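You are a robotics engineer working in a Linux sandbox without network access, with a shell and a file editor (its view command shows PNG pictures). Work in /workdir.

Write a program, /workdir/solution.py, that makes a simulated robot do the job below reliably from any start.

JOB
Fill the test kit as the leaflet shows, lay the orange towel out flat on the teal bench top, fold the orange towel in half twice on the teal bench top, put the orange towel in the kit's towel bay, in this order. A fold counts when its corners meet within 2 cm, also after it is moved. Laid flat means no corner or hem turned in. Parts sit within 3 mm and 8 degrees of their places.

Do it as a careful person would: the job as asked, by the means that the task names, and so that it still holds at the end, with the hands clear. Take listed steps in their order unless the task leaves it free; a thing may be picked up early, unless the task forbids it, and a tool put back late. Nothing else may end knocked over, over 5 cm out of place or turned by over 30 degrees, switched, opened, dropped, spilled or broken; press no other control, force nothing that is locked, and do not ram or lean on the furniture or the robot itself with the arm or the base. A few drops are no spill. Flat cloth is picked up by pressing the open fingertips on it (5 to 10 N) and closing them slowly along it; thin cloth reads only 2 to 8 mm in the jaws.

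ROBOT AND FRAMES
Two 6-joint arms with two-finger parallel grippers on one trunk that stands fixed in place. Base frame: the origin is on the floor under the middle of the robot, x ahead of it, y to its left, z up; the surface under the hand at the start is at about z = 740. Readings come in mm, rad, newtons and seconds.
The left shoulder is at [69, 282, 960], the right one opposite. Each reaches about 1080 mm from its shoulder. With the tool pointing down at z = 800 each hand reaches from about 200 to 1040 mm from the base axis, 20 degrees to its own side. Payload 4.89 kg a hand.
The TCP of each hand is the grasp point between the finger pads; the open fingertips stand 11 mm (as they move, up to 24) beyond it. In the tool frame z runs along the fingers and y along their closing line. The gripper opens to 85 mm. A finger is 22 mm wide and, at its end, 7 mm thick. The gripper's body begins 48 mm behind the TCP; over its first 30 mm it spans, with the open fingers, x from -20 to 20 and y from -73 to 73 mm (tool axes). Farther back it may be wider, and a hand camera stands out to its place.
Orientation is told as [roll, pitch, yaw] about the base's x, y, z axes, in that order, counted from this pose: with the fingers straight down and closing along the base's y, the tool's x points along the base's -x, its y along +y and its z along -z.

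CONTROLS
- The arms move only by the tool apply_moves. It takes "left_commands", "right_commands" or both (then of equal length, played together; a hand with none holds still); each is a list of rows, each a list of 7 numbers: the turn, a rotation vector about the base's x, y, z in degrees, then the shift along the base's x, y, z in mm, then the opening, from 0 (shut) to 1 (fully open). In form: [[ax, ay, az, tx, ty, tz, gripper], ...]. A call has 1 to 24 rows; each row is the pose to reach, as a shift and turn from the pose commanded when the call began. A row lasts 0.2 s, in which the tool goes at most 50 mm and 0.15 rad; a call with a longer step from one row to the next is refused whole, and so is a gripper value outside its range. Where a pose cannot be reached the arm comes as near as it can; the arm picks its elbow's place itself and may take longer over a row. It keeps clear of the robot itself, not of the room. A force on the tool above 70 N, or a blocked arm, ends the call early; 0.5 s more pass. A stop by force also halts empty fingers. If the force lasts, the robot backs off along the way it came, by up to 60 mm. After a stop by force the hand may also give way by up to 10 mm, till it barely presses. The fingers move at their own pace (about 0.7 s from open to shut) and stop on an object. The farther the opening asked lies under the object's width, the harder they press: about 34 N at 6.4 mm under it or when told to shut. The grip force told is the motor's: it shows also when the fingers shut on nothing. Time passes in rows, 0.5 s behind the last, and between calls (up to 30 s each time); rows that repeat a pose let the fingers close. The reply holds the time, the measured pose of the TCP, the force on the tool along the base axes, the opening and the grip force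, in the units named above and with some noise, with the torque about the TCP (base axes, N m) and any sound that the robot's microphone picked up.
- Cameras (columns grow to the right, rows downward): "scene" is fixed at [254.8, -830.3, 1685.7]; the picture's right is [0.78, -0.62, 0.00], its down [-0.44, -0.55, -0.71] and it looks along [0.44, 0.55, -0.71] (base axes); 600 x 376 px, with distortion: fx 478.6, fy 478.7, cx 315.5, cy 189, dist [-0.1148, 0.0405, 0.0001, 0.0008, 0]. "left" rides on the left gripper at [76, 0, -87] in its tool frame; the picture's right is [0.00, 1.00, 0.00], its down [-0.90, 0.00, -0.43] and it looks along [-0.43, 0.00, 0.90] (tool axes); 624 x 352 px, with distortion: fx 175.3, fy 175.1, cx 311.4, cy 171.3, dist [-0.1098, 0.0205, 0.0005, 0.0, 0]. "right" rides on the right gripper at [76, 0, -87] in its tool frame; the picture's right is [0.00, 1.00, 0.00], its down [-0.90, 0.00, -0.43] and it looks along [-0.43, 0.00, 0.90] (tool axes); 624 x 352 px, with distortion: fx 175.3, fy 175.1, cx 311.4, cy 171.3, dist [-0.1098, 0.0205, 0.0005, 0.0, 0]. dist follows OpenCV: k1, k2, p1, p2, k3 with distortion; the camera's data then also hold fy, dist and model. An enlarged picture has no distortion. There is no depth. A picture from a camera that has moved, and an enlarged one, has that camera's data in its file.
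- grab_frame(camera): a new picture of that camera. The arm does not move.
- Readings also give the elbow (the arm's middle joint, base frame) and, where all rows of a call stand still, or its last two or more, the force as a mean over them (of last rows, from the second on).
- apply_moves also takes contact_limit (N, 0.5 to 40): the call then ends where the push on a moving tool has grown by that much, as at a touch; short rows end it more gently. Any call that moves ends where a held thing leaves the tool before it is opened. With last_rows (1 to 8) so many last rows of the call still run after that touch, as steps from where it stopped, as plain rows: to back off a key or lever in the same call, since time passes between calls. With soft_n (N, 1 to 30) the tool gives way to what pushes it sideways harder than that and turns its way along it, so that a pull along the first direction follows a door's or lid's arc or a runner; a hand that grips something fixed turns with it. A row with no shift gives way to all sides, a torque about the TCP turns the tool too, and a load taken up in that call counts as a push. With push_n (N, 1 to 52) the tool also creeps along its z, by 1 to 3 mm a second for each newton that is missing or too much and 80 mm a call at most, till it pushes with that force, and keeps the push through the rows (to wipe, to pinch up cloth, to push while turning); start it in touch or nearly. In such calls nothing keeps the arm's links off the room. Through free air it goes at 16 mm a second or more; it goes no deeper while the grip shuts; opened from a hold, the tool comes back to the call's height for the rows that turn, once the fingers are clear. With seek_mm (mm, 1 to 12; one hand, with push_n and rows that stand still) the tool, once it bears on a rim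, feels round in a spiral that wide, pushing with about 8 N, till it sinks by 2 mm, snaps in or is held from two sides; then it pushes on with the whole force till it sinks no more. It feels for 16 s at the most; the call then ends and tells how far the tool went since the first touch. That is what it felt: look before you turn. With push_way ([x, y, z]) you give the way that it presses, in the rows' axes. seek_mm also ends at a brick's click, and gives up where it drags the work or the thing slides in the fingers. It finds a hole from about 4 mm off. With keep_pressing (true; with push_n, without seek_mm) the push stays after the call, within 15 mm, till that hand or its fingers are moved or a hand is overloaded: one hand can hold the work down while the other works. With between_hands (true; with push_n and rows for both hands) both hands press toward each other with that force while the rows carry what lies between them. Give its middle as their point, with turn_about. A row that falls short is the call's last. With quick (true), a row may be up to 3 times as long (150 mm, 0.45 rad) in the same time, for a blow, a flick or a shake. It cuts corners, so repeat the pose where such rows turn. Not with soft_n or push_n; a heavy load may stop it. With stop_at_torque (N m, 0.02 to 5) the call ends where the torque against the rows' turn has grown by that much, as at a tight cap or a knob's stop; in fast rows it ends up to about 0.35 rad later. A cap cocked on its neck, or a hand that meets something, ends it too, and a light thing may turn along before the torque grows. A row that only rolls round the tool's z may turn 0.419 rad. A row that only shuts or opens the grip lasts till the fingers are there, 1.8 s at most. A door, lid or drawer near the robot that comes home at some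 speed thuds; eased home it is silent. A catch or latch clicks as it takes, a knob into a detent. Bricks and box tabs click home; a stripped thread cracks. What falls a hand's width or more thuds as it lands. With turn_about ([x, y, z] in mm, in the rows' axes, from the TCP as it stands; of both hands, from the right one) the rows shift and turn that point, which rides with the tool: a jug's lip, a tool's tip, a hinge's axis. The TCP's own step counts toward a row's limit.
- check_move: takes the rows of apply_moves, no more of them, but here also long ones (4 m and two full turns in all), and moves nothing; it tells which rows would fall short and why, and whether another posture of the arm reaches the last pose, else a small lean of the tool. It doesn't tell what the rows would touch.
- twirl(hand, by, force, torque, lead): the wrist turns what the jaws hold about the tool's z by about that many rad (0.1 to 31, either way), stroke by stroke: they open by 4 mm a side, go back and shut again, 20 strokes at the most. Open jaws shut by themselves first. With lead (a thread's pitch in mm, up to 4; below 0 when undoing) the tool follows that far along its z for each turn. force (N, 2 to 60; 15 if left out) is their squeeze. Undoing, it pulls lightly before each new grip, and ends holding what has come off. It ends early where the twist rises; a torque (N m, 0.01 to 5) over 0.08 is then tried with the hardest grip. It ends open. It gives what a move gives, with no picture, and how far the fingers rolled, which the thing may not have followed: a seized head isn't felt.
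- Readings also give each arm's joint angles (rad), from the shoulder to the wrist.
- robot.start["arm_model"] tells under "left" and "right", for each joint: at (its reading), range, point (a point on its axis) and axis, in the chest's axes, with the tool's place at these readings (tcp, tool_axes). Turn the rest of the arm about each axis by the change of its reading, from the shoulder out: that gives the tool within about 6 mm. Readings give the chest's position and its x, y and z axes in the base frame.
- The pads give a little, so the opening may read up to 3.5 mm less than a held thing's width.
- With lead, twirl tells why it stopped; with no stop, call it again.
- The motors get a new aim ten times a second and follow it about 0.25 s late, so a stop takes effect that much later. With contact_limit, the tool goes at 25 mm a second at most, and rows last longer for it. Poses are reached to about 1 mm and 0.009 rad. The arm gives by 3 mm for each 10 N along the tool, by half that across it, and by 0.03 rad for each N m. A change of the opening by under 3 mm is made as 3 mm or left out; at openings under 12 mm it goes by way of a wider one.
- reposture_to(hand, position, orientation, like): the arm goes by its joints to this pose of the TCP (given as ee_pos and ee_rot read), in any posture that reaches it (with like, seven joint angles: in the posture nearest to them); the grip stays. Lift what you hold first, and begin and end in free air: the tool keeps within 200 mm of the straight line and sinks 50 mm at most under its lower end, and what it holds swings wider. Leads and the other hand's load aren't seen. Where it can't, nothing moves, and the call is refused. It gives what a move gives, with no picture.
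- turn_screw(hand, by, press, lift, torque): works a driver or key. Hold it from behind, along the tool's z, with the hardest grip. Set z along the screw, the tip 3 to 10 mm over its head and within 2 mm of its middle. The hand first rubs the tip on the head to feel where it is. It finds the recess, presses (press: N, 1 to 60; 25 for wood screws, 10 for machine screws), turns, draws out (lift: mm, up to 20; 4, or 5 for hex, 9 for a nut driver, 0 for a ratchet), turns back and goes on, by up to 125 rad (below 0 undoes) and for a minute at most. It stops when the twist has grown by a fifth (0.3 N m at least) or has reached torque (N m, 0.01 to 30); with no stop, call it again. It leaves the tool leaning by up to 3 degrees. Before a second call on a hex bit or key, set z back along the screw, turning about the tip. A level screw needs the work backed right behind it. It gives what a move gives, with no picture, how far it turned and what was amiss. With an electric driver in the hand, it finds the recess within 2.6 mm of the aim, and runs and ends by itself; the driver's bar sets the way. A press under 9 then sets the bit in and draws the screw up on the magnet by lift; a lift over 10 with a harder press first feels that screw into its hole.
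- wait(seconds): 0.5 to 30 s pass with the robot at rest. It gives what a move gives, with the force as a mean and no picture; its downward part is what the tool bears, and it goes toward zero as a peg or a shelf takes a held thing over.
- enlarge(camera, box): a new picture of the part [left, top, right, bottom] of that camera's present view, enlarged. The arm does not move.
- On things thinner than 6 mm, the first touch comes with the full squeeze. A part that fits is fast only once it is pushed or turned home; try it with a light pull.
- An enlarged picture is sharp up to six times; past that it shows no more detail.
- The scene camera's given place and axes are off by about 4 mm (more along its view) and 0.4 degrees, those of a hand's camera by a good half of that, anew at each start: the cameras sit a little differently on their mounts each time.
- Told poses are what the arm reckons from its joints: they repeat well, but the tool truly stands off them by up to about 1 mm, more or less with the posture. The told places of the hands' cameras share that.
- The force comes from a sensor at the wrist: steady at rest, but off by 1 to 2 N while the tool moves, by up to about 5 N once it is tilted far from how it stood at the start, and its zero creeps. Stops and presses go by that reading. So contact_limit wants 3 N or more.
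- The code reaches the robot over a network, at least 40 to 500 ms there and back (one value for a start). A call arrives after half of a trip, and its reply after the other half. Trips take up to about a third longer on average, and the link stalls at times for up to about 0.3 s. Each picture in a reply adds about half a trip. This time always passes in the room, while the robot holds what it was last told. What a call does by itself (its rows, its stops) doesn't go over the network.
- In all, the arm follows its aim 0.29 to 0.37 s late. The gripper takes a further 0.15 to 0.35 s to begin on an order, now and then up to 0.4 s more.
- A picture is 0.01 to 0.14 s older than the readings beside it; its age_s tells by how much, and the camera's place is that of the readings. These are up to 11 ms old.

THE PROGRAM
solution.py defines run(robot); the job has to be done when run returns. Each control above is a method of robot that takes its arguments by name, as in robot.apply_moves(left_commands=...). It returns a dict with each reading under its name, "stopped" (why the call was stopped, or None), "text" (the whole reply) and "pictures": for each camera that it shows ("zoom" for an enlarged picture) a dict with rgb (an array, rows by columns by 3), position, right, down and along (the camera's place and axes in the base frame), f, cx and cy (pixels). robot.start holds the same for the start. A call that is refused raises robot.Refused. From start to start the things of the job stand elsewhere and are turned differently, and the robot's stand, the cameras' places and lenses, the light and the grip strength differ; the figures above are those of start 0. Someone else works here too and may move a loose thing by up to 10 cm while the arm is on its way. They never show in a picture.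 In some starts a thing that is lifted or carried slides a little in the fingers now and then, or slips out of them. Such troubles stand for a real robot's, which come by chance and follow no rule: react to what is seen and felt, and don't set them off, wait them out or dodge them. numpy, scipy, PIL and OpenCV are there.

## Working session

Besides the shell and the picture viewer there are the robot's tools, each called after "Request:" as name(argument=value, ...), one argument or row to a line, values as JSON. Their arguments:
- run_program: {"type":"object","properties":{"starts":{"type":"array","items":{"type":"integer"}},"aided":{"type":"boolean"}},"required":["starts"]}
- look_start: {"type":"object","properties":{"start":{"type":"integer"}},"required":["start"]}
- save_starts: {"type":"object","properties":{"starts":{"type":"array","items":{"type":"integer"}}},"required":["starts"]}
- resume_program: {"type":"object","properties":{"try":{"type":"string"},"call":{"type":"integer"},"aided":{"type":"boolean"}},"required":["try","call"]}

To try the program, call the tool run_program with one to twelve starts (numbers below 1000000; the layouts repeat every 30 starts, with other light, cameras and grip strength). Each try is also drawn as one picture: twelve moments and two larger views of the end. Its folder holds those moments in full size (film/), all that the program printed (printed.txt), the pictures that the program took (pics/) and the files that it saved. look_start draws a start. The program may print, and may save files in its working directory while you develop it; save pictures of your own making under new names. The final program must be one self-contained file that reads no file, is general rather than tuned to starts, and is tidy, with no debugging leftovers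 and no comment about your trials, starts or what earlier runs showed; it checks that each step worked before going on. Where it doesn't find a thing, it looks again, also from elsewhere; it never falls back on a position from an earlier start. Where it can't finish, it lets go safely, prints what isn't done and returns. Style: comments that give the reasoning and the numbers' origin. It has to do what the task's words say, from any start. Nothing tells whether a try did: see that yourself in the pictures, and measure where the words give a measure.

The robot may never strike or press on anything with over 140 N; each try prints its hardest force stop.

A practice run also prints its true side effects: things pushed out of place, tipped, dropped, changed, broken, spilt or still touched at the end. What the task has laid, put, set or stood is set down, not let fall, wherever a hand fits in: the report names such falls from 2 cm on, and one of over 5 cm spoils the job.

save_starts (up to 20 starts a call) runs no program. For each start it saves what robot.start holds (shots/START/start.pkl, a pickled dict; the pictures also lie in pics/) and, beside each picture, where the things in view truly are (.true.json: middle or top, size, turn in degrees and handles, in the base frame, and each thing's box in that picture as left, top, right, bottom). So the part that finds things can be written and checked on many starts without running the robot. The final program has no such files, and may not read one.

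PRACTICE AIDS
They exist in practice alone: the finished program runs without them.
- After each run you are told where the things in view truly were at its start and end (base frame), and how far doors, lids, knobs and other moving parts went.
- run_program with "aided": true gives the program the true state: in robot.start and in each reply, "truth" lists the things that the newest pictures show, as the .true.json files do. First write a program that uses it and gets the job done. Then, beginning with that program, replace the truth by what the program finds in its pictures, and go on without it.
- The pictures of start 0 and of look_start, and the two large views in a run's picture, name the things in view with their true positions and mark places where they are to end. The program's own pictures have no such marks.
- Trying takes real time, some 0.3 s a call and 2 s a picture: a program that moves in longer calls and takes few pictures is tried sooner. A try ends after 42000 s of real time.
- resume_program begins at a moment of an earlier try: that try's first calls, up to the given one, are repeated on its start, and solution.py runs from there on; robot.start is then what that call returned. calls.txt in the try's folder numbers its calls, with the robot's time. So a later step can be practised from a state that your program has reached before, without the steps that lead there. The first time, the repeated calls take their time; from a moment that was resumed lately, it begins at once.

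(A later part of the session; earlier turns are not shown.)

View /workdir/runs/043_start236/film.png

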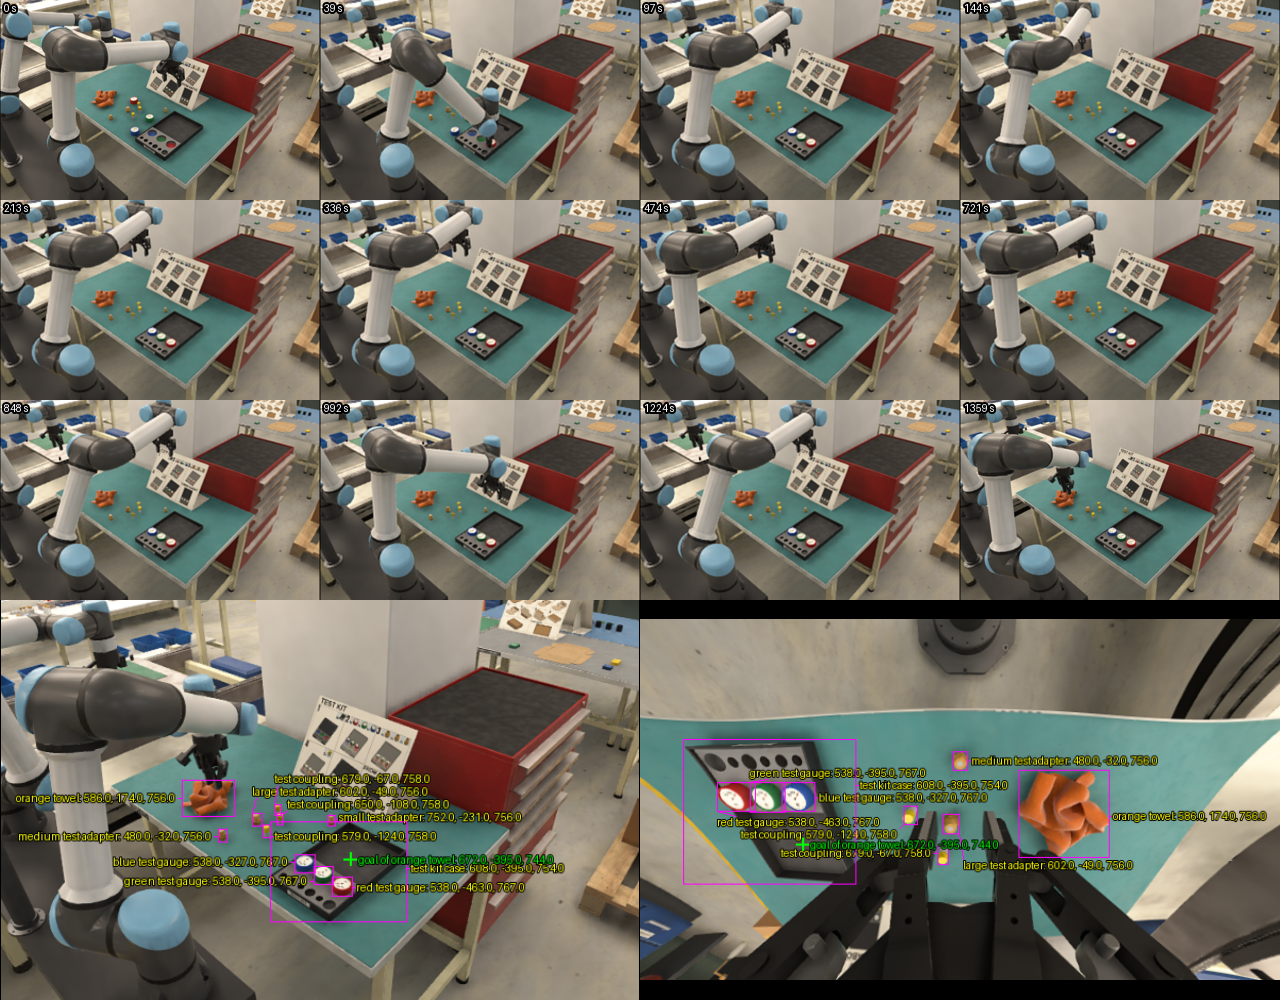

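```bash
cd /workdir; wc -l src/*; cat src/*kit*.py | head -700
```

```text
   166 src/10_motion.py
   141 src/20_vision.py
   374 src/30_kit_vision.py
   402 src/40_kit.py
   193 src/50_towel_vision.py
   565 src/60_towel.py
    26 src/90_run.py
  1867 total


# ---------------------------------------------------------------- the kit and its parts

# Heights were felt with the arm, sizes measured in calibrated pictures. The case's frame has its origin in
# the green pocket, with x toward the towel bay.
FOAM = BENCH + 24
POCKET_FLOOR = BENCH + 12
BAY_FLOOR = BENCH + 4
CASE_OUTLINE = ((-93, -108), (235, 108))
FOAM_OUTLINE = ((-88, -103), (39, 103))
BAY_MIDDLE, BAY_SIZE = np.array([135.0, 0.0]), np.array([190.0, 206.0])

# kind: height, outer radius, width where it is gripped
PARTS = {"red": (30, 26, 52), "green": (30, 26, 52), "blue": (30, 26, 52),
         "large": (32, 16, 22.5), "medium": (32, 13.5, 18.9), "small": (32, 11, 15.1),
         "coupling": (36, 10, 19.5)}
GAUGES = ("red", "green", "blue")
ADAPTERS = ("large", "medium", "small")

# In the leaflet's order: kind, place in the case, radius of the pocket.
POCKETS = [("red", (0, -68), 26.6), ("green", (0, 0), 26.6), ("blue", (0, 68), 26.6),
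           ("large", (-65, -82), 16.7), ("medium", (-65, -15), 14.2), ("small", (-65, 52), 11.75),
           ("coupling", (-65, -48), 9.75), ("coupling", (-65, 18), 9.75), ("coupling", (-65, 84), 9.75)]

DIAL_RADIUS, DIAL_HEIGHT = 21.7, 29.0
NEEDLE_ANGLE = 135.0     # of the resting needle when the dial reads upright from the front of the case
HEXAGON_ANGLE = 90.0     # the leaflet shows the adapters' corners pointing along the row


def within(local, outline, margin=0.0):
    return ((local > np.array(outline[0]) - margin) & (local < np.array(outline[1]) + margin)).all(-1)


class Case:
    def __init__(self, origin, yaw):
        self.origin, self.yaw = np.asarray(origin, float), float(yaw)

    def point(self, local):
        return self.origin + turned(local, self.yaw)

    def local(self, point):
        return turned(point - self.origin, -self.yaw)

    def covers(self, point, margin=0.0):
        return bool(within(self.local(point), CASE_OUTLINE, margin))

    def floor(self, point):
        """The height that a thing dropped there comes to rest on."""
        return FOAM if within(self.local(point), FOAM_OUTLINE) else BAY_FLOOR if self.covers(point) else BENCH

    def walls(self):
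        """The rim and the foam's step, as rows of (x, y, radius)."""
        (x0, y0), (x1, y1) = CASE_OUTLINE
        points = [(x, y) for x in np.arange(x0, x1, 8) for y in (y0, y1)]
        points += [(x, y) for x in (x0, FOAM_OUTLINE[1][0], x1) for y in np.arange(y0, y1, 8)]
        return at(self.point(points), 3.0)


def find_case(view, empty):
    """Matches the case's drawing (pale foam, dark walls and empty pockets, bench all round) to a view from high up."""
    plan = Plan(view, view.place[:2] - (380, 620), view.place[:2] + (480, 620), FOAM, 3.0)
    # This greenness is 54 on the bench, 15 in glare, and about zero on grey under any cast of the light.
    teal = np.clip((plan.rgb @ np.float32([-1, 2, -1]) - 4) / 14, 0, 1)
    # The foam reads 85 (shaded) to 140, the walls under 60.
    foam = np.clip((whiteness(plan.rgb) - 60) / 35, 0, 1) * (1 - teal)
    teal[~plan.seen] = 0.5
    offsets = np.stack(np.meshgrid(np.arange(-60, 100), np.arange(-80, 80)), -1) * plan.grain

    def contrast(field, plus, minus):
        kernel = (plus / plus.sum() - minus / minus.sum()).astype(np.float32)
        return cv2.filter2D(field, -1, kernel, anchor=(60, 80), borderType=cv2.BORDER_REPLICATE)

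    def match(yaw):
        local = turned(offsets, -yaw)
        holes = np.array([np.linalg.norm(local - place, axis=-1) < radius for _, place, radius in POCKETS])
        block = within(local, FOAM_OUTLINE)
        walls = within(local, FOAM_OUTLINE, 7) & ~block
        box = within(local, CASE_OUTLINE)
        score = (contrast(foam, block & ~holes.any(0), holes[empty].any(0) | walls)
                 + contrast(teal, within(local, CASE_OUTLINE, 24) & ~box, box))
        _, best, _, cell = cv2.minMaxLoc(score)
        return best, yaw, cell

    rough = max(match(yaw) for yaw in range(-28, 29, 7))[1]
    score, yaw, cell = max(match(rough + change) for change in (-3, -1.5, 0, 1.5, 3))
    # A perfect match would score 2; the case scores 1.1 to 1.8, anything else in the room under 0.8.
    return Case(plan.point(cell), yaw) if score > 0.95 else None


def pocket_rims(view, case, numbers, span):
    field = whiteness(view.rgb)
    return [(n, rim_pixels(view, field, case.point(POCKETS[n][1]), POCKETS[n][2], FOAM, span)) for n in numbers]


def rim_errors(view, case, rims):
    errors = [np.linalg.norm(view.on_plane(pixels, FOAM) - case.point(POCKETS[n][1]), axis=1) - POCKETS[n][2]
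              for n, pixels in rims]
    # Blur makes all dark holes look smaller alike.
    pooled = np.concatenate(errors)
    shrink = np.clip(pooled, -1.5, 1.0).mean() if len(pooled) else 0.0
    return [e - shrink for e in errors]


def refine_case(view, case, empty, spans=(6, 2.5)):
    """Fits the case to the rims of its empty pockets; also gives the share of each rim that agrees."""
    for span in spans:
        rims = pocket_rims(view, case, empty, span)
        before = case.yaw

        def errors(q):
            # With one pocket left the yaw is not observable, so it is held lightly where it was.
            return np.concatenate(rim_errors(view, Case(q[:2], q[2]), rims) + [[0.3 * (q[2] - before)]])

        q = np.array([*case.origin, case.yaw])
        for scale in (span / 3, 0.4):
            q = least_squares(errors, q, loss="cauchy", f_scale=scale).x
        case = Case(q[:2], q[2])
    return case, {n: np.sum(np.abs(e) < 0.8) / 48 for n, e in zip(empty, rim_errors(view, case, rims))}


def fit_mount(views, case):
    """The camera's mount error that makes all views of the empty pockets agree, and the case's place.

    The pockets leave only 0.75 mm a side while the mount is off by several mm. Views from opposite wrist
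    angles separate the mount's shift from the case's place, and the pockets' spacing fixes the height.
    """
    everything = range(len(POCKETS))
    rims = [pocket_rims(view, refine_case(view, case, everything, (7, 3))[0], everything, 2.0) for view in views]
    spread = np.array([3, 3, 3, 0.005, 0.005, 0.005])

    def errors(q):
        found = [0.3 * q[:6]]
        for view, seen in zip(views, rims):
            view.remount(q[:6] * spread)
            # A far view has coarser pixels and counts for less.
            found += [e * 200 / (view.place[2] - FOAM) for e in rim_errors(view, Case(q[6:8], q[8]), seen)]
        return np.concatenate(found)

    fit = least_squares(errors, [0] * 6 + [*case.origin, case.yaw], loss="soft_l1", f_scale=0.4)
    errors(fit.x)
    return fit.x[:6] * spread, Case(fit.x[6:8], fit.x[8]), float(np.median(np.abs(fit.fun)))


class Part:
    """A part resting at the height base. Upright (tilt 0), turn is its needle's or hexagon's angle, if known;
    lying (tilt 90), turn is the direction of its top end. Tilt 180 is upside down; None is on or against something."""

    def __init__(self, kind, place, base=BENCH, turn=None, tilt=0):
        self.kind, self.place, self.base, self.turn, self.tilt = kind, np.asarray(place, float), base, turn, tilt
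        self.height, self.radius, self.width = PARTS[kind]


def alike(kind):
    """The kinds that are told from this one for sure only from close by."""
    return ADAPTERS if kind in ADAPTERS else (kind,)


def paint(view, plan, kind):
    """Where the plan shows that kind's colour."""
    if kind in GAUGES:
        return coloured(plan.rgb, kind)
    return coloured(plan.rgb, "brass or yellow" if view.glares else "brass" if kind in ADAPTERS else "yellow")


def silhouette(view, plan, solids):
    """What convex solids, each given by rings of points, hide of the plan."""
    mask = np.zeros(plan.seen.shape, np.uint8)
    for solid in solids:
        cells = plan.cell(view.on_plane(view.pixels(np.vstack(solid)), plan.z))
        cv2.fillConvexPoly(mask, cv2.convexHull(np.round(cells * 16).astype(np.int32)), 1, shift=4)
    return mask


def adapter_outline(view, part, turn, plan):
    """An adapter is a hexagon 12 mm high under a slightly tapering stub."""
    hexagon = part.place + turned(circle(part.radius, 6), turn)
    stub = [at(part.place + circle(part.width / 2 + grow, 20), part.base + z) for grow, z in ((0.3, 12), (-0.5, 32))]
    return silhouette(view, plan, [[at(hexagon, part.base), at(hexagon, part.base + 12)], stub])


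def unexplained(view, plan, seated):
    """The plan without the parts that sit in their pockets."""
    solids = [[at(p.place + circle(p.radius + 3, 20), FOAM),
               at(p.place + circle(p.width / 2 + 3, 20), p.base + p.height)] for p in seated]
    return plan.seen & (1 - silhouette(view, plan, solids))


def filled(mask):
    return ndimage.binary_fill_holes(mask).astype(np.uint8)


def cloth_in(plan):
    """Where the plan shows the towel; the orange tints on brass and on the red gauge are narrower than 10 mm."""
    return cv2.morphologyEx(coloured(plan.rgb, "orange") & plan.seen, cv2.MORPH_OPEN, plan.disc(10))


def cloth_beside(view, place):
    """The towel round a place, at the height of the fingertips, as rows of (x, y, radius)."""
    plan = Plan(view, place - 60, place + 60, BENCH + 15, 2.0)
    return at(plan.point(np.argwhere(cloth_in(plan))[:, ::-1]), 0.0).tolist()


def spot_parts(view, low, high, case, seated=()):
    """The parts in a stretch of the view, each to within a few mm, and each taken for upright."""
    plan = Plan(view, low, high, BENCH + 30, 1.0)
    free = unexplained(view, plan, seated)
    teal, orange = (warmth(plan.rgb) < -15).astype(np.uint8), coloured(plan.rgb, "orange")
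    parts = []

    def rested(kind, spot, height):
        base = case.floor(spot)
        return Part(kind, view.on_plane(view.pixels(at(spot, plan.z)), base + height), base)

    def patches(mask, narrowest, least, most, ring):
        mask = filled(cv2.morphologyEx(mask & free, cv2.MORPH_CLOSE, plan.disc(3)))
        _, _, stats, centres = cv2.connectedComponentsWithStats(
            cv2.morphologyEx(mask, cv2.MORPH_OPEN, plan.disc(narrowest)))
        for spot, area in zip(plan.point(centres[1:]), stats[1:, cv2.CC_STAT_AREA]):
            # The leaflet's drawings and the towel's highlights have the same colours, but no bench round them.
            bench, cloth = (plan.sample(field, spot + circle(ring)).mean() for field in (teal, orange))
            if least < area < most and (case.covers(spot) or bench > 0.25 and cloth < (0.2 if view.glares else 0.6)):
                yield spot, area

    white = ((whiteness(plan.rgb) > min(165, 0.88 * view.white)) & free).astype(np.float32)
    distance = np.linalg.norm(np.mgrid[-27:28, -27:28], axis=0)
    face, rim = distance < 19, (distance > 23) & (distance < 26)
    dial = cv2.filter2D(white, -1, (face / face.sum() - rim / rim.sum()).astype(np.float32))
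    for _ in range(8):
        _, score, _, cell = cv2.minMaxLoc(dial)
        if score < 0.45:
            break
        cv2.circle(dial, cell, 40, 0, -1)
        spot = plan.point(cell)
        tint = [np.median(plan.sample(plan.rgb[..., c].astype(float), spot + circle(24.5))) for c in range(3)]
        # The leaflet's paper is as white as a dial but goes on beyond the rim; so, in glare, does the foam.
        plain = view.glares if case.covers(spot) else plan.sample(white, spot + circle(31)).mean() > 0.15
        if np.ptp(tint) > 18 and max(tint) - np.median(tint) > 10 and not plain:
            parts.append(rested(GAUGES[int(np.argmax(tint))], spot, 30))
    # A fallen gauge shows no dial, only 2200 mm2 of its colour; the floor of its empty pocket shows 1600.
    for kind, place, _ in POCKETS[:len(GAUGES)]:
        if all(p.kind != kind for p in parts):
            parts += [rested(kind, spot, 30) for spot, area in patches(paint(view, plan, kind), 17, 800, 4200, 52)
                      if np.linalg.norm(spot - case.point(place)) > 16 or area > 1950]

    # In glare only a cap's flank keeps its colour.
    caps = patches(paint(view, plan, "coupling"), 5 if view.glares else 9, 130, 1700, 26)
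    parts += [rested("coupling", spot, 28) for spot, _ in caps]
    for spot, area in patches(paint(view, plan, "small"), 9, 130, 1700, 26):
        # Blur thins the mask by about a tenth of its area.
        parts.append(min((rested(kind, spot, 13) for kind in ADAPTERS),
                         key=lambda p: abs(0.9 * adapter_outline(view, p, 0, plan).sum() - area)))
    return parts


def shows_part(view, part):
    """Whether there is such a part's top where it should be, and not its underside."""
    top = part.base + part.height
    if part.kind in GAUGES:
        paleness = whiteness(view.rgb) - np.maximum(0.7 * view.rgb.max(-1), 90)
        found = view.sample(paleness, at(part.place + circle(10), top)) > 0
    else:
        found = view.sample(warmth(view.rgb), at(part.place + circle(0.38 * part.width), top)) > 12
    return found.mean() > 0.35


def top_view(part, offsets):
    """Which offsets from the part's middle show its colour from straight above, and which show pale metal or dial."""
    if part.tilt != 90:
        distance = np.linalg.norm(offsets, axis=-1)
        eye = 0 if part.tilt or part.kind == "coupling" else DIAL_RADIUS if part.kind in GAUGES else part.width / 4
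        return (distance >= eye) & (distance < part.radius * (0.91 if part.kind in ADAPTERS else 1)), distance < eye
    along, across = np.moveaxis(turned(offsets, -part.turn), -1, 0)
    body = (np.abs(along) < part.height / 2) & (np.abs(across) < np.where(along < -4, part.radius, part.width / 2))
    steel = body & (along < 0) & (part.kind == "coupling")
    return body & ~steel, steel


def examine_part(view, rough, seated):
    """How a part near the given one stands or lies, in a view from straight above; None if there is none."""
    plan = Plan(view, rough.place - 64, rough.place + 64, rough.base + max(rough.radius, 15), 0.8)
    free = unexplained(view, plan, seated)
    level = whiteness(plan.rgb)
    pale = (np.ptp(plan.rgb, axis=-1) < 0.25 * plan.rgb.max(-1)) & (level > np.median(level) + 22) & free
    offsets = np.stack(np.meshgrid(*[np.arange(-46, 47) * plan.grain] * 2), -1)
    near = cv2.circle(np.zeros_like(free), tuple(plan.cell(rough.place).astype(int).tolist()), 34, 1, -1)
    best, found = 0.55, None
    for kind in alike(rough.kind):
        fields = (paint(view, plan, kind) & free).astype(np.float32), pale.astype(np.float32)
        poses = [(None, 0)] + [(turn, 90) for turn in range(-180, 180, 6)]
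        # A coupling on its head hides its colour, and in glare it would pass for an adapter on its head.
        poses += [(None, 180)] * (kind in GAUGES or kind in ADAPTERS and not view.glares)
        for turn, tilt in poses:
            part = Part(kind, rough.place, rough.base, turn, tilt)
            colour, metal = top_view(part, offsets)
< truncated lines 304-454 >
...le = at(self.case.point((-28, 0)), FOAM + 110)
            self.go((middle, facing(-60), None))
            for yaw in (-90, 90):
                self.go((None, facing(yaw), None))
                views.append(self.look([152, 50, 472, 230]))
            mount, case, error = fit_mount(views, self.case)
            # The views disagree when the case was moved between them.
            if error < 0.35 and np.abs(mount[:3]).max() < 9:
                self.eyes.mount["right"], self.case = mount, case
                return
        raise Unfinished("the views of the case do not agree")

    def on_bench(self, view, low, high):
        return [p for p in spot_parts(view, low, high, self.case, self.seated())
                if p.base == BENCH and spare_reach("right", at(p.place, BENCH + 105)) > -10]

    def candidates(self, kind):
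        return [p for p in self.loose if p.kind in alike(kind)
                and not any(p.kind in alike(q.kind) and np.linalg.norm(p.place - q.place) < 15 for q in self.misses)]

    def survey(self, kind):
        """Lists the loose parts, looking from several places until one of that kind shows."""
        for again in (False, True):
            if again:
                self.clear_case()
                self.misses = []
            for offset in ((150, 290), (230, 180), (120, 460), (150, 0), (40, 290)):
                self.rise_to(at(self.case.origin + offset, 1130))
                view = self.look([142, 0, 482, 202] if offset == (150, 290) else WIDE)
                self.loose = self.on_bench(view, view.place[:2] - (220, 480), view.place[:2] + (320, 480))
                if self.candidates(kind):
                    return
        raise Unfinished(f"no {kind} part is to be seen on the bench")

    def approach(self, kind):
        """Hovers over a loose part of that kind and measures it there, since it may have been moved.
        None if what is there is something else, or had to be stood up first."""
        if not self.candidates(kind):
            self.survey(kind)
        rough = min(self.candidates(kind), key=lambda p: (p.kind != kind, np.linalg.norm(p.place - self.case.origin)))
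        self.go((self.arms.above("right", BENCH + 100), None, None),
                (at(rough.place, BENCH + 105), facing(np.clip(self.arms.yaw("right"), -50, 50)), rough.width + 12))
        view = self.look(CLOSE)
        near = self.on_bench(view, rough.place - 130, rough.place + 130)
        found = min((p for p in near if p.kind in alike(kind)), key=lambda p: np.linalg.norm(p.place - rough.place),
                    default=None)
        if found is None:
            self.loose, self.misses = [], self.misses + [rough]
            return None
        self.loose.remove(rough)
        self.loose += [p for p in near if all(np.linalg.norm(p.place - q.place) > 15 for q in self.loose)]
        if np.linalg.norm(found.place - rough.place) > 25:
            return None
        self.loose = [p for p in self.loose if np.linalg.norm(p.place - found.place) > 12]
        self.cloth = cloth_beside(view, found.place)
        self.misses.append(found)
        part = measure_part(view, found) or self.stand_up(found)
        if part is None:
            return None
        self.loose.append(part)
        if part.kind != kind:
            return None
        self.misses.pop()
        return part

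    # ------------------------------------------------------------ taking and placing

    def obstacles(self, part, walls=True):
        others = [(*p.place, p.radius) for p in self.loose + self.seated() if np.linalg.norm(p.place - part.place) > 12]
        return others + self.cloth + (self.case.walls().tolist() if walls else [])

    def choose_yaws(self, part, number):
        """Wrist angles for taking the part and for setting it in, such that it ends turned as the leaflet shows."""
        obstacles, seated = self.obstacles(part), [(*p.place, p.width / 2) for p in self.seated()]
        pocket = self.belonging(number).place
        yaws = np.arange(-120, 121, 2.0)
        taking = np.array([min(finger_room(part.place, y, part.width + 12, obstacles), 8) for y in yaws])
        setting = np.array([min(finger_room(pocket, y, part.width + 7, seated), 5) for y in yaws])
        # Room for the fingers comes first, then the part's turn, then the least turning of the wrist. Beside
        # the leaflet, the gripper's wide side and the camera are kept from pointing at it.
        far = part.place[0] - self.case.origin[0] > 220
        cost = (np.abs(yaws - self.arms.yaw("right")) + 2 * far * np.maximum(np.abs(yaws) - 50, 0) - 150 * taking)
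        cost = cost[:, None] - 150 * setting + np.abs(yaws - yaws[:, None]) + 0.3 * np.abs(yaws)
        if part.turn is not None:
            goal, period = (NEEDLE_ANGLE, 360) if part.kind in GAUGES else (HEXAGON_ANGLE, 60)
            miss = np.abs(wrapped(part.turn + yaws - yaws[:, None] - goal - self.case.yaw, period))
            cost = cost + np.minimum(100 * np.maximum(miss - 1, 0), 900)
        take, put = np.unravel_index(cost.argmin(), cost.shape)
        return yaws[take], yaws[put]

    def take(self, part, yaw):
        """Grips the part and returns the TCP's height over its foot, or None if it was not gripped."""
        hold = part.height - OVERLAP + tip_length(part.width)
        over = at(part.place, part.base + hold + OVERLAP + 9)
        legs = [(None, facing(yaw), None)] if abs(yaw - self.arms.yaw("right")) > 20 else []
        if np.linalg.norm(self.arms.position("right")[:2] - part.place) > 30:
            legs.append((at(part.place, part.base + 105), facing(yaw), None))
        self.go(*legs, (over, facing(yaw), part.width + 12))
        blocked = self.go((at(part.place, part.base + hold), None, None), options={"contact_limit": 5})
        if not blocked:
            self.arms.grip(right=0)
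            if abs(self.arms.width("right") - part.width) < 2.5:
                return hold
        self.release(part.width + 14, part.base + 105)
        return None

    def holding(self, width):
        return self.arms.width("right") > width - 4

    def aim_at_pocket(self, part, number, yaw, hold):
        """Carries the part to the case and measures the pocket's place there; False if the part is lost."""
        # The seated parts stand up to 48 mm over the bench, and a part may slide down a little in the fingers.
        height = BENCH + 56 + hold
        for _ in range(3):
            # Stopping short of the pocket keeps the part out of the camera's line to it.
            post = self.belonging(number).place + heading(yaw) * (POCKETS[number][2] + part.radius + 12)
            self.go((self.arms.above("right", height), None, None), (at(post, height), facing(yaw), None), step=36)
            if not self.holding(part.width):
                return False
            view = self.look([187, 50, 437, 236])
            case, shares = refine_case(view, self.case, self.empty)
            if shares[number] > 0.6:
                self.case = case
                return True
            self.locate_case(opening=None)
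        # Something covers the pocket; the hand has to be free to clear it.
        if self.holding(part.width):
            self.set_aside(part.width, self.clear_spot(opening=None)[0], 0.0, hold)
        return False

    def insert(self, part, number, hold):
        """Lowers the held part into its pocket and lets go; True if it is then seen to sit there."""
        def proud():
            return self.arms.position("right")[2] - hold - POCKET_FLOOR

        pocket = self.belonging(number).place
        self.go((at(pocket, self.arms.aim["right"][0][2]), None, None), (at(pocket, FOAM + hold + 9), None, None))
        if self.holding(part.width):
            # The arm stops up to a millimetre off its aim, more than the pocket allows; the way down makes up for it.
            miss = (self.arms.aim["right"][0] - self.arms.position("right"))[:2]
            stopped = self.go((at(pocket + miss, POCKET_FLOOR + hold - 3), None, None), step=4,
                              options={"contact_limit": 4})
            # Mostly the part has only grazed the wall. Feeling round drags the light case, so it comes last.
            for options, enough in (({"push_n": 6}, 3), ({"push_n": 6, "seek_mm": 4}, 8)):
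                if stopped and proud() > enough and self.holding(part.width):
                    self.go(*[(None, None, None)] * 4, options=options)
        place = self.arms.position("right")[:2]
        self.release(part.width + 7, POCKET_FLOOR + 100)
        # The camera looks at a slant, so a part left on the foam shows its top 6 mm off its place.
        seen = measure_part(self.look(CLOSE), Part(part.kind, place, POCKET_FLOOR))
        return seen is not None and np.linalg.norm(seen.place - place) < 3.5

    def release(self, opening, height):
        self.arms.grip(right=min(opening, FULL_OPENING))
        self.go((self.arms.above("right", height), None, None))

    # ------------------------------------------------------------ parts that have fallen

    def clear_spot(self, opening=FULL_OPENING):
        """A place and a heading with bare bench all along it, where the tool can lean over both ways."""
        self.rise_to(at(self.case.origin + (110, 270), 1100), opening)
        plan = Plan(self.look(WIDE), self.case.origin + (-140, 0), self.case.origin + (280, 600), BENCH, 3.0)
        bare = ndimage.distance_transform_edt(coloured(plan.rgb, "teal") & plan.seen) * plan.grain

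        def merit(spot, way):
            line = spot + np.arange(-150, 131, 10)[:, None] * heading(way)
            reach = min(spare_reach("right", at(spot, BENCH + 90), tilted(way, lean) @ TOOL_DOWN) for lean in (50, -40))
            return (min(plan.sample(bare, line).min(), 40) + min(plan.sample(bare, spot[None])[0], 55)
                    + min(reach - 20, 0) - 0.02 * np.linalg.norm(spot - self.case.origin - (50, 280)))

        spots = [self.case.origin + (x, y) for x in range(-20, 170, 15) for y in range(190, 400, 15)]
        return max(((spot, way) for spot in spots for way in (90, 60, 115, -90, -60, -115)), key=lambda c: merit(*c))

    def examine(self, rough):
        """How the part stands or lies, and the view that shows it. From straight above nothing beside it
        hides it, and its place does not depend on the height that it has come to rest at."""
        for _ in range(2):
            self.go((self.arms.above("right", BENCH + 110), None, None),
                    (at(rough.place + CAMERA_ARM * heading(-90), BENCH + 130), facing(-90), 40))
            view = self.look(MIDDLE)
            part = examine_part(view, rough, self.seated())
            if part is None:
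                return None, view
            part.base = self.case.floor(part.place)
            if np.linalg.norm(part.place - rough.place) < 15:
                break
            rough = part
        if part.tilt != 0 or part.base != BENCH:
            self.loose = self.on_bench(view, part.place - 110, part.place + 110)
        return part, view

    def set_aside(self, width, spot, yaw, height):
        """Sets what is held down on the bench, which it touches when the TCP is about that high over it."""
        self.go((self.arms.above("right", BENCH + height + 65), None, None),
                (at(spot, BENCH + height + 65), facing(yaw), None), step=30)
        if self.holding(width):
            self.go((at(spot, BENCH + height + 26), None, None))
            self.go((at(spot, BENCH + height - 24), None, None), step=4, options={"contact_limit": 3})
        self.release(width + 12, BENCH + 110)

    def feel_top(self, part):
        """The height of the part's top, felt with the shut fingers; None if they meet nothing."""
        self.go((at(part.place, BENCH + 125), None, 0))
        lowest = at(part.place, part.base + 10 + tip_length(0))
        touched = self.go((lowest, None, None), step=5, options={"contact_limit": 3})
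        top = self.arms.position("right")[2] - tip_length(0)
        self.go((self.arms.above("right", BENCH + 125), None, None))
        return top if touched else None

    def fetch(self, part, spot, way, failed):
        """Takes a part from above, as it lies, to the spot, with its top end toward way. False if it was not
        gripped; failed gathers the wrist angles at which that happened."""
        # The fingertips go down to this level, and the part then hangs about so far under them.
        level, hang, across = part.base + 4, 4, 2 * part.radius
        if part.tilt is None:
            top = self.feel_top(part)
            if top is None:
                return False
            level, hang, across = max(top - OVERLAP, level), 27, np.hypot(across, part.height)
        grips = [(yaw, across, 0) for yaw in range(-90, 91, 10)]
        if part.tilt == 90:
            grips = [(wrapped(part.turn + 90 * k), part.height if k % 2 else across, k % 2) for k in range(4)]
        # The walls stand only 4 mm over the foam.
        obstacles = self.obstacles(part, walls=level < FOAM + 4)

        def merit(yaw, width, by_its_ends):
            return (min(finger_room(part.place, yaw, width + 11, obstacles), 4) - 3 * by_its_ends - abs(yaw) / 200
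                    - 9 * sum(abs(wrapped(yaw - other, 180)) < 25 for other in failed))

        yaw, width, _ = max((grip for grip in grips if abs(grip[0]) <= 125), key=lambda grip: merit(*grip))
        low = level + tip_length(width)
        self.go((at(part.place, BENCH + 125), facing(yaw), width + 11),
                (at(part.place, low + max(2 * part.radius, part.height) + 5), None, None))
        self.go((at(part.place, low), None, None), step=5, options={"contact_limit": 4})
        self.arms.grip(right=0)
        if not self.holding(min(part.width, part.height)):
            self.release(width + 11, BENCH + 110)
            failed.append(yaw)
            return False
        if part.tilt == 90:
            yaw = np.clip(wrapped(yaw + way - part.turn, 180 if part.kind in GAUGES else 360), -125, 125)
        self.set_aside(self.arms.width("right"), spot, yaw, hang + tip_length(width))
        return True

    def quarter_turn(self, part, way):
        """Grips the part with the tool leaning 50 degrees toward way and sets it down leaning 40 degrees back,
        so that the end that pointed toward way ends on top. The camera is on the low side at the lesser lean."""
        def pose(point, height, lean, opening=None):
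            axes = tilted(way, lean) @ facing(way)
            return at(point, BENCH + height) + axes[:, 2] * (depth - tip_length(part.width)), axes, opening

        # At that lean a pad's corner stands 9 mm lower than its middle. Small parts are taken 21 mm from their foot.
        depth, ahead = (8, 0) if part.kind in GAUGES else (0, 21 - part.height / 2)
        before, after = max(0.87 * part.radius, 10), part.height / 2 + ahead
        if part.kind in GAUGES or part.tilt == 180:
```

```bash
cd /workdir; cat src/20_vision.py; sed -n 300,380p src/30_kit_vision.py
```

```text
# ---------------------------------------------------------------- cameras

TEAL = np.array([78.0, 130.0, 128.0])   # the bench colour that every picture is balanced to
WIDE = [112, 0, 512, 226]               # boxes to enlarge: all of the view above the fingers,
MIDDLE = [162, 20, 462, 190]            # the stretch straight under the camera,
CLOSE = [207, 100, 417, 218]            # the stretch under the fingers,
CORNER = [187, 130, 437, 270]           # and that between and beyond them


class View:
    """One picture with its geometry. mount is the camera's error: shift (mm) and turn (rad) in its own axes."""

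    def __init__(self, picture, mount, gain=1.0):
        balanced = np.clip(picture["rgb"] * gain, 0, 255).astype(np.uint8)
        # A clipped channel was at least as bright as the others, so balancing must not tint the highlights.
        self.rgb = np.where(picture["rgb"] > 248, balanced.max(-1, keepdims=True), balanced)
        # In a much overexposed picture the pale things all run together at the level white.
        self.white = 255 * np.min(gain)
        self.glares = self.white < 160
        self.told_place = np.array(picture["position"], float)
        self.told_axes = np.array([picture["right"], picture["down"], picture["along"]], float)
        self.focal = picture["f"]
        self.centre = np.array([picture["cx"], picture["cy"]], float)
        self.remount(mount)

    def remount(self, mount):
        self.place = self.told_place + mount[:3] @ self.told_axes
        self.axes = Rotation.from_rotvec(mount[3:]).as_matrix() @ self.told_axes

    def pixels(self, points):
        local = (np.asarray(points, float) - self.place) @ self.axes.T
        return local[..., :2] / np.maximum(local[..., 2:], 1e-3) * self.focal + self.centre

    def rays(self, pixels):
        return at((np.asarray(pixels, float) - self.centre) / self.focal, 1.0) @ self.axes

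    def on_plane(self, pixels, z):
        rays = self.rays(pixels)
        return (self.place + rays * ((z - self.place[2]) / rays[..., 2])[..., None])[..., :2]

    def shows(self, points, margin=2):
        pixels = self.pixels(points)
        return ((pixels > margin) & (pixels < np.array(self.rgb.shape[1::-1]) - 1 - margin)).all(-1)

    def sample(self, field, points):
        pixels = self.pixels(points)
        return ndimage.map_coordinates(field, [pixels[..., 1], pixels[..., 0]], order=1, mode="nearest")


class Plan:
    """A view redrawn to scale on a level plane: columns run along x, rows along y."""

    def __init__(self, view, low, high, z, grain):
        self.low, self.grain, self.z = np.asarray(low, float), grain, z
        grid = at(np.stack(np.meshgrid(np.arange(low[0], high[0], grain), np.arange(low[1], high[1], grain)), -1), z)
        pixels = view.pixels(grid).astype(np.float32)
        self.seen = view.shows(grid, 0)
        self.rgb = cv2.remap(view.rgb, pixels[..., 0], pixels[..., 1], cv2.INTER_LINEAR)

    def point(self, cell):
        return self.low + np.asarray(cell, float) * self.grain

    def cell(self, point):
        return (np.asarray(point, float)[..., :2] - self.low) / self.grain

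    def disc(self, diameter):
        size = int(diameter / self.grain) | 1
        return cv2.getStructuringElement(cv2.MORPH_ELLIPSE, (size, size))

    def sample(self, field, points):
        cells = self.cell(points)
        return ndimage.map_coordinates(field, [cells[..., 1], cells[..., 0]], order=1, mode="nearest")


# Hue (OpenCV's 0..180), least saturation and least brightness. Measured hues: red 1, orange 11, brass 21,
# yellow 28, green 69, teal 90, blue 110; the limits lie about half way between neighbours.
COLOURS = {"red": (-8, 4, 100, 35), "orange": (3, 16, 95, 35), "brass": (17, 24, 75, 60),
           "yellow": (25, 45, 100, 100), "brass or yellow": (15, 45, 25, 60),
           "green": (52, 75, 85, 30), "teal": (76, 104, 58, 25), "blue": (102, 125, 100, 30)}


def coloured(rgb, name):
    low, high, saturation, brightness = COLOURS[name]
    h, s, v = cv2.split(cv2.cvtColor(rgb, cv2.COLOR_RGB2HSV))
    return (((h.astype(int) - low) % 180 <= high - low) & (s >= saturation) & (v >= brightness)).astype(np.uint8)


def warmth(rgb):
    """Red minus blue: high on brass, yellow and orange, about zero on grey, negative on the bench."""
    return rgb[..., 0].astype(np.float32) - rgb[..., 2]


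def whiteness(rgb):
    return rgb.min(-1).astype(np.float32)


def circle(radius, count=48):
    return radius * heading(np.arange(count) * 360.0 / count).T


def rim_pixels(view, field, centre, radius, z, span):
    """Where the field rises most steeply, going outward across an expected circle."""
    radii = radius + np.linspace(-span, span, 41)
    points = at(centre + circle(1.0)[:, None] * radii[:, None], z)
    points = points[view.shows(points).all(1)]
    slope = ndimage.gaussian_filter1d(view.sample(field, points), max(1.0, 8.0 / span), axis=1, order=1)
    return view.pixels(points[np.arange(len(points)), slope.argmax(1)])


def fit_circle(view, field, centre, radius, z, spans, keep=None):
    """Centre of a level circle of known size, and the share of its rim that agrees."""
    share = 0.0
    for span in spans:
        points = view.on_plane(rim_pixels(view, field, centre, radius, z, span), z)
        if keep is not None:
            points = points[keep(points - centre)]
        if len(points) < 12:
            return centre, 0.0
        fit = least_squares(lambda c: np.linalg.norm(points - c, axis=1) - radius, centre, loss="cauchy", f_scale=0.4)
        centre, share = fit.x, float(np.mean(np.abs(fit.fun) < 0.8))
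    return centre, share


class Eyes:
    """The hand cameras, each with its own colour balance and mount error."""

    def __init__(self, robot):
        self.robot = robot
        self.mount = {h: np.zeros(6) for h in HANDS}
        self.gain = {h: np.ones(3) for h in HANDS}

    def look(self, hand, box):
        picture = self.robot.enlarge(camera=hand, box=box)["pictures"]["zoom"]
        bench = picture["rgb"][coloured(picture["rgb"], "teal") > 0]
        if len(bench) > 0.25 * picture["rgb"][..., 0].size:
            colour = np.median(bench[::7], axis=0)
            # Where the bench's green and blue are clipped, only its red tells the exposure.
            self.gain[hand] = TEAL / colour if colour.max() < 225 else np.full(3, TEAL[0] / colour[0])
        return View(picture, self.mount[hand], self.gain[hand])
            score = sum(cv2.filter2D(field, -1, kernel.astype(np.float32)) for field, kernel in zip(fields, kernels))
            _, score, _, cell = cv2.minMaxLoc(score, near)
            if score > best:
                best, found, part.place = score, part, plan.point(cell)
    if found is None:
        patch = cv2.morphologyEx(filled(paint(view, plan, rough.kind) & free), cv2.MORPH_OPEN, plan.disc(9))
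        for contour in cv2.findContours(patch, cv2.RETR_EXTERNAL, cv2.CHAIN_APPROX_SIMPLE)[0]:
            cell, radius = cv2.minEnclosingCircle(contour)
            if np.linalg.norm(plan.point(cell) - rough.place) < 30 and 0.6 < radius * plan.grain / rough.radius < 2.4:
                found = Part(rough.kind, plan.point(cell), rough.base, tilt=None)
    return found


def needle_angle(view, place, z):
    redness = view.rgb[..., 0] - view.rgb[..., 1:].mean(-1)
    spokes = at(place + circle(1.0, 180)[:, None] * np.arange(4, 15)[:, None], z)
    tint = ndimage.gaussian_filter1d(view.sample(redness, spokes).mean(1), 1.5, mode="wrap")
    return 2.0 * tint.argmax() if tint.max() - np.median(tint) > 5 else None


def hexagon_angle(view, part):
    """Refines an adapter's turn to where the edges of its six flats are sharpest."""
    field, away = warmth(view.rgb), part.place - view.place[:2]
    strip = np.stack(np.meshgrid(0.866 * part.radius + np.arange(-2.5, 2.6, 0.25),
                                 0.42 * part.radius * np.linspace(-1, 1, 13)), -1)

    def sharpness(normal):
        # Against the bench, the far flats show their top edge and the near ones their foot.
        z = part.base + (12 if heading(normal) @ away > 0 else 0)
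        profile = view.sample(field, at(part.place + turned(strip, normal), z)).mean(0)
        return max((profile[:-3] - profile[3:]).max(), 0) ** 2

    return max(part.turn + np.arange(-12, 13), key=lambda turn: sum(sharpness(turn + 30 + 60 * k) for k in range(6)))


def measure_part(view, rough):
    """A part's exact place, size and turn from a close view; None unless it stands there upright."""
    top = rough.base + rough.height
    if rough.kind in GAUGES:
        z = rough.base + DIAL_HEIGHT
        place, share = fit_circle(view, -whiteness(view.rgb), rough.place, DIAL_RADIUS, z, (4, 2))
        part = Part(rough.kind, place, rough.base, needle_angle(view, place, z))
        return part if share > 0.6 and shows_part(view, part) else None
    if rough.kind == "coupling":
        # Only on the side away from the camera does the cap's top edge stand against the background.
        away = unit(rough.place - view.place[:2])
        place, share = fit_circle(view, -warmth(view.rgb), rough.place, 9.4, top, (6, 2.5),
                                  keep=lambda offsets: offsets @ away > -1)
        part = Part("coupling", place, rough.base)
        return part if share > 0.6 and shows_part(view, part) else None

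    plan = Plan(view, rough.place - 40, rough.place + 40, top, 0.4)
    brass = (warmth(plan.rgb) > (8 if view.glares else 22)).astype(np.uint8)
    brass = cv2.morphologyEx(brass, cv2.MORPH_OPEN, plan.disc(1.2))
    count, _, stats, centres = cv2.connectedComponentsWithStats(filled(brass) - brass)
    bores = [(plan.point(centres[n]), np.sqrt(stats[n, cv2.CC_STAT_AREA] / np.pi) * plan.grain)
             for n in range(1, count)]
    bores = [(place, radius) for place, radius in bores if 2 < radius < 7 and np.linalg.norm(place - rough.place) < 12]
    if not bores:
        return None
    place = min(bores, key=lambda bore: np.linalg.norm(bore[0] - rough.place))[0]
    # Other warm things beside it would spoil the match, so only the largest outline's surroundings count,
    # and not where the towel hides them.
    counts = cv2.dilate(adapter_outline(view, Part("large", place, rough.base), 0, plan), plan.disc(7))
    counts &= 1 - cv2.dilate(cloth_in(plan), plan.disc(4))
    brass = filled(brass) & counts

    def overlap(kind, turn):
        outline = adapter_outline(view, Part(kind, place, rough.base), turn, plan) & counts
        return (outline & brass).sum() / (outline | brass).sum(), kind, turn

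    share, kind, turn = max(overlap(kind, turn) for kind in ADAPTERS for turn in range(0, 60, 5))
    part = Part(kind, place, rough.base, turn)
    part.turn = hexagon_angle(view, part)
    return part if share > 0.75 else None
```

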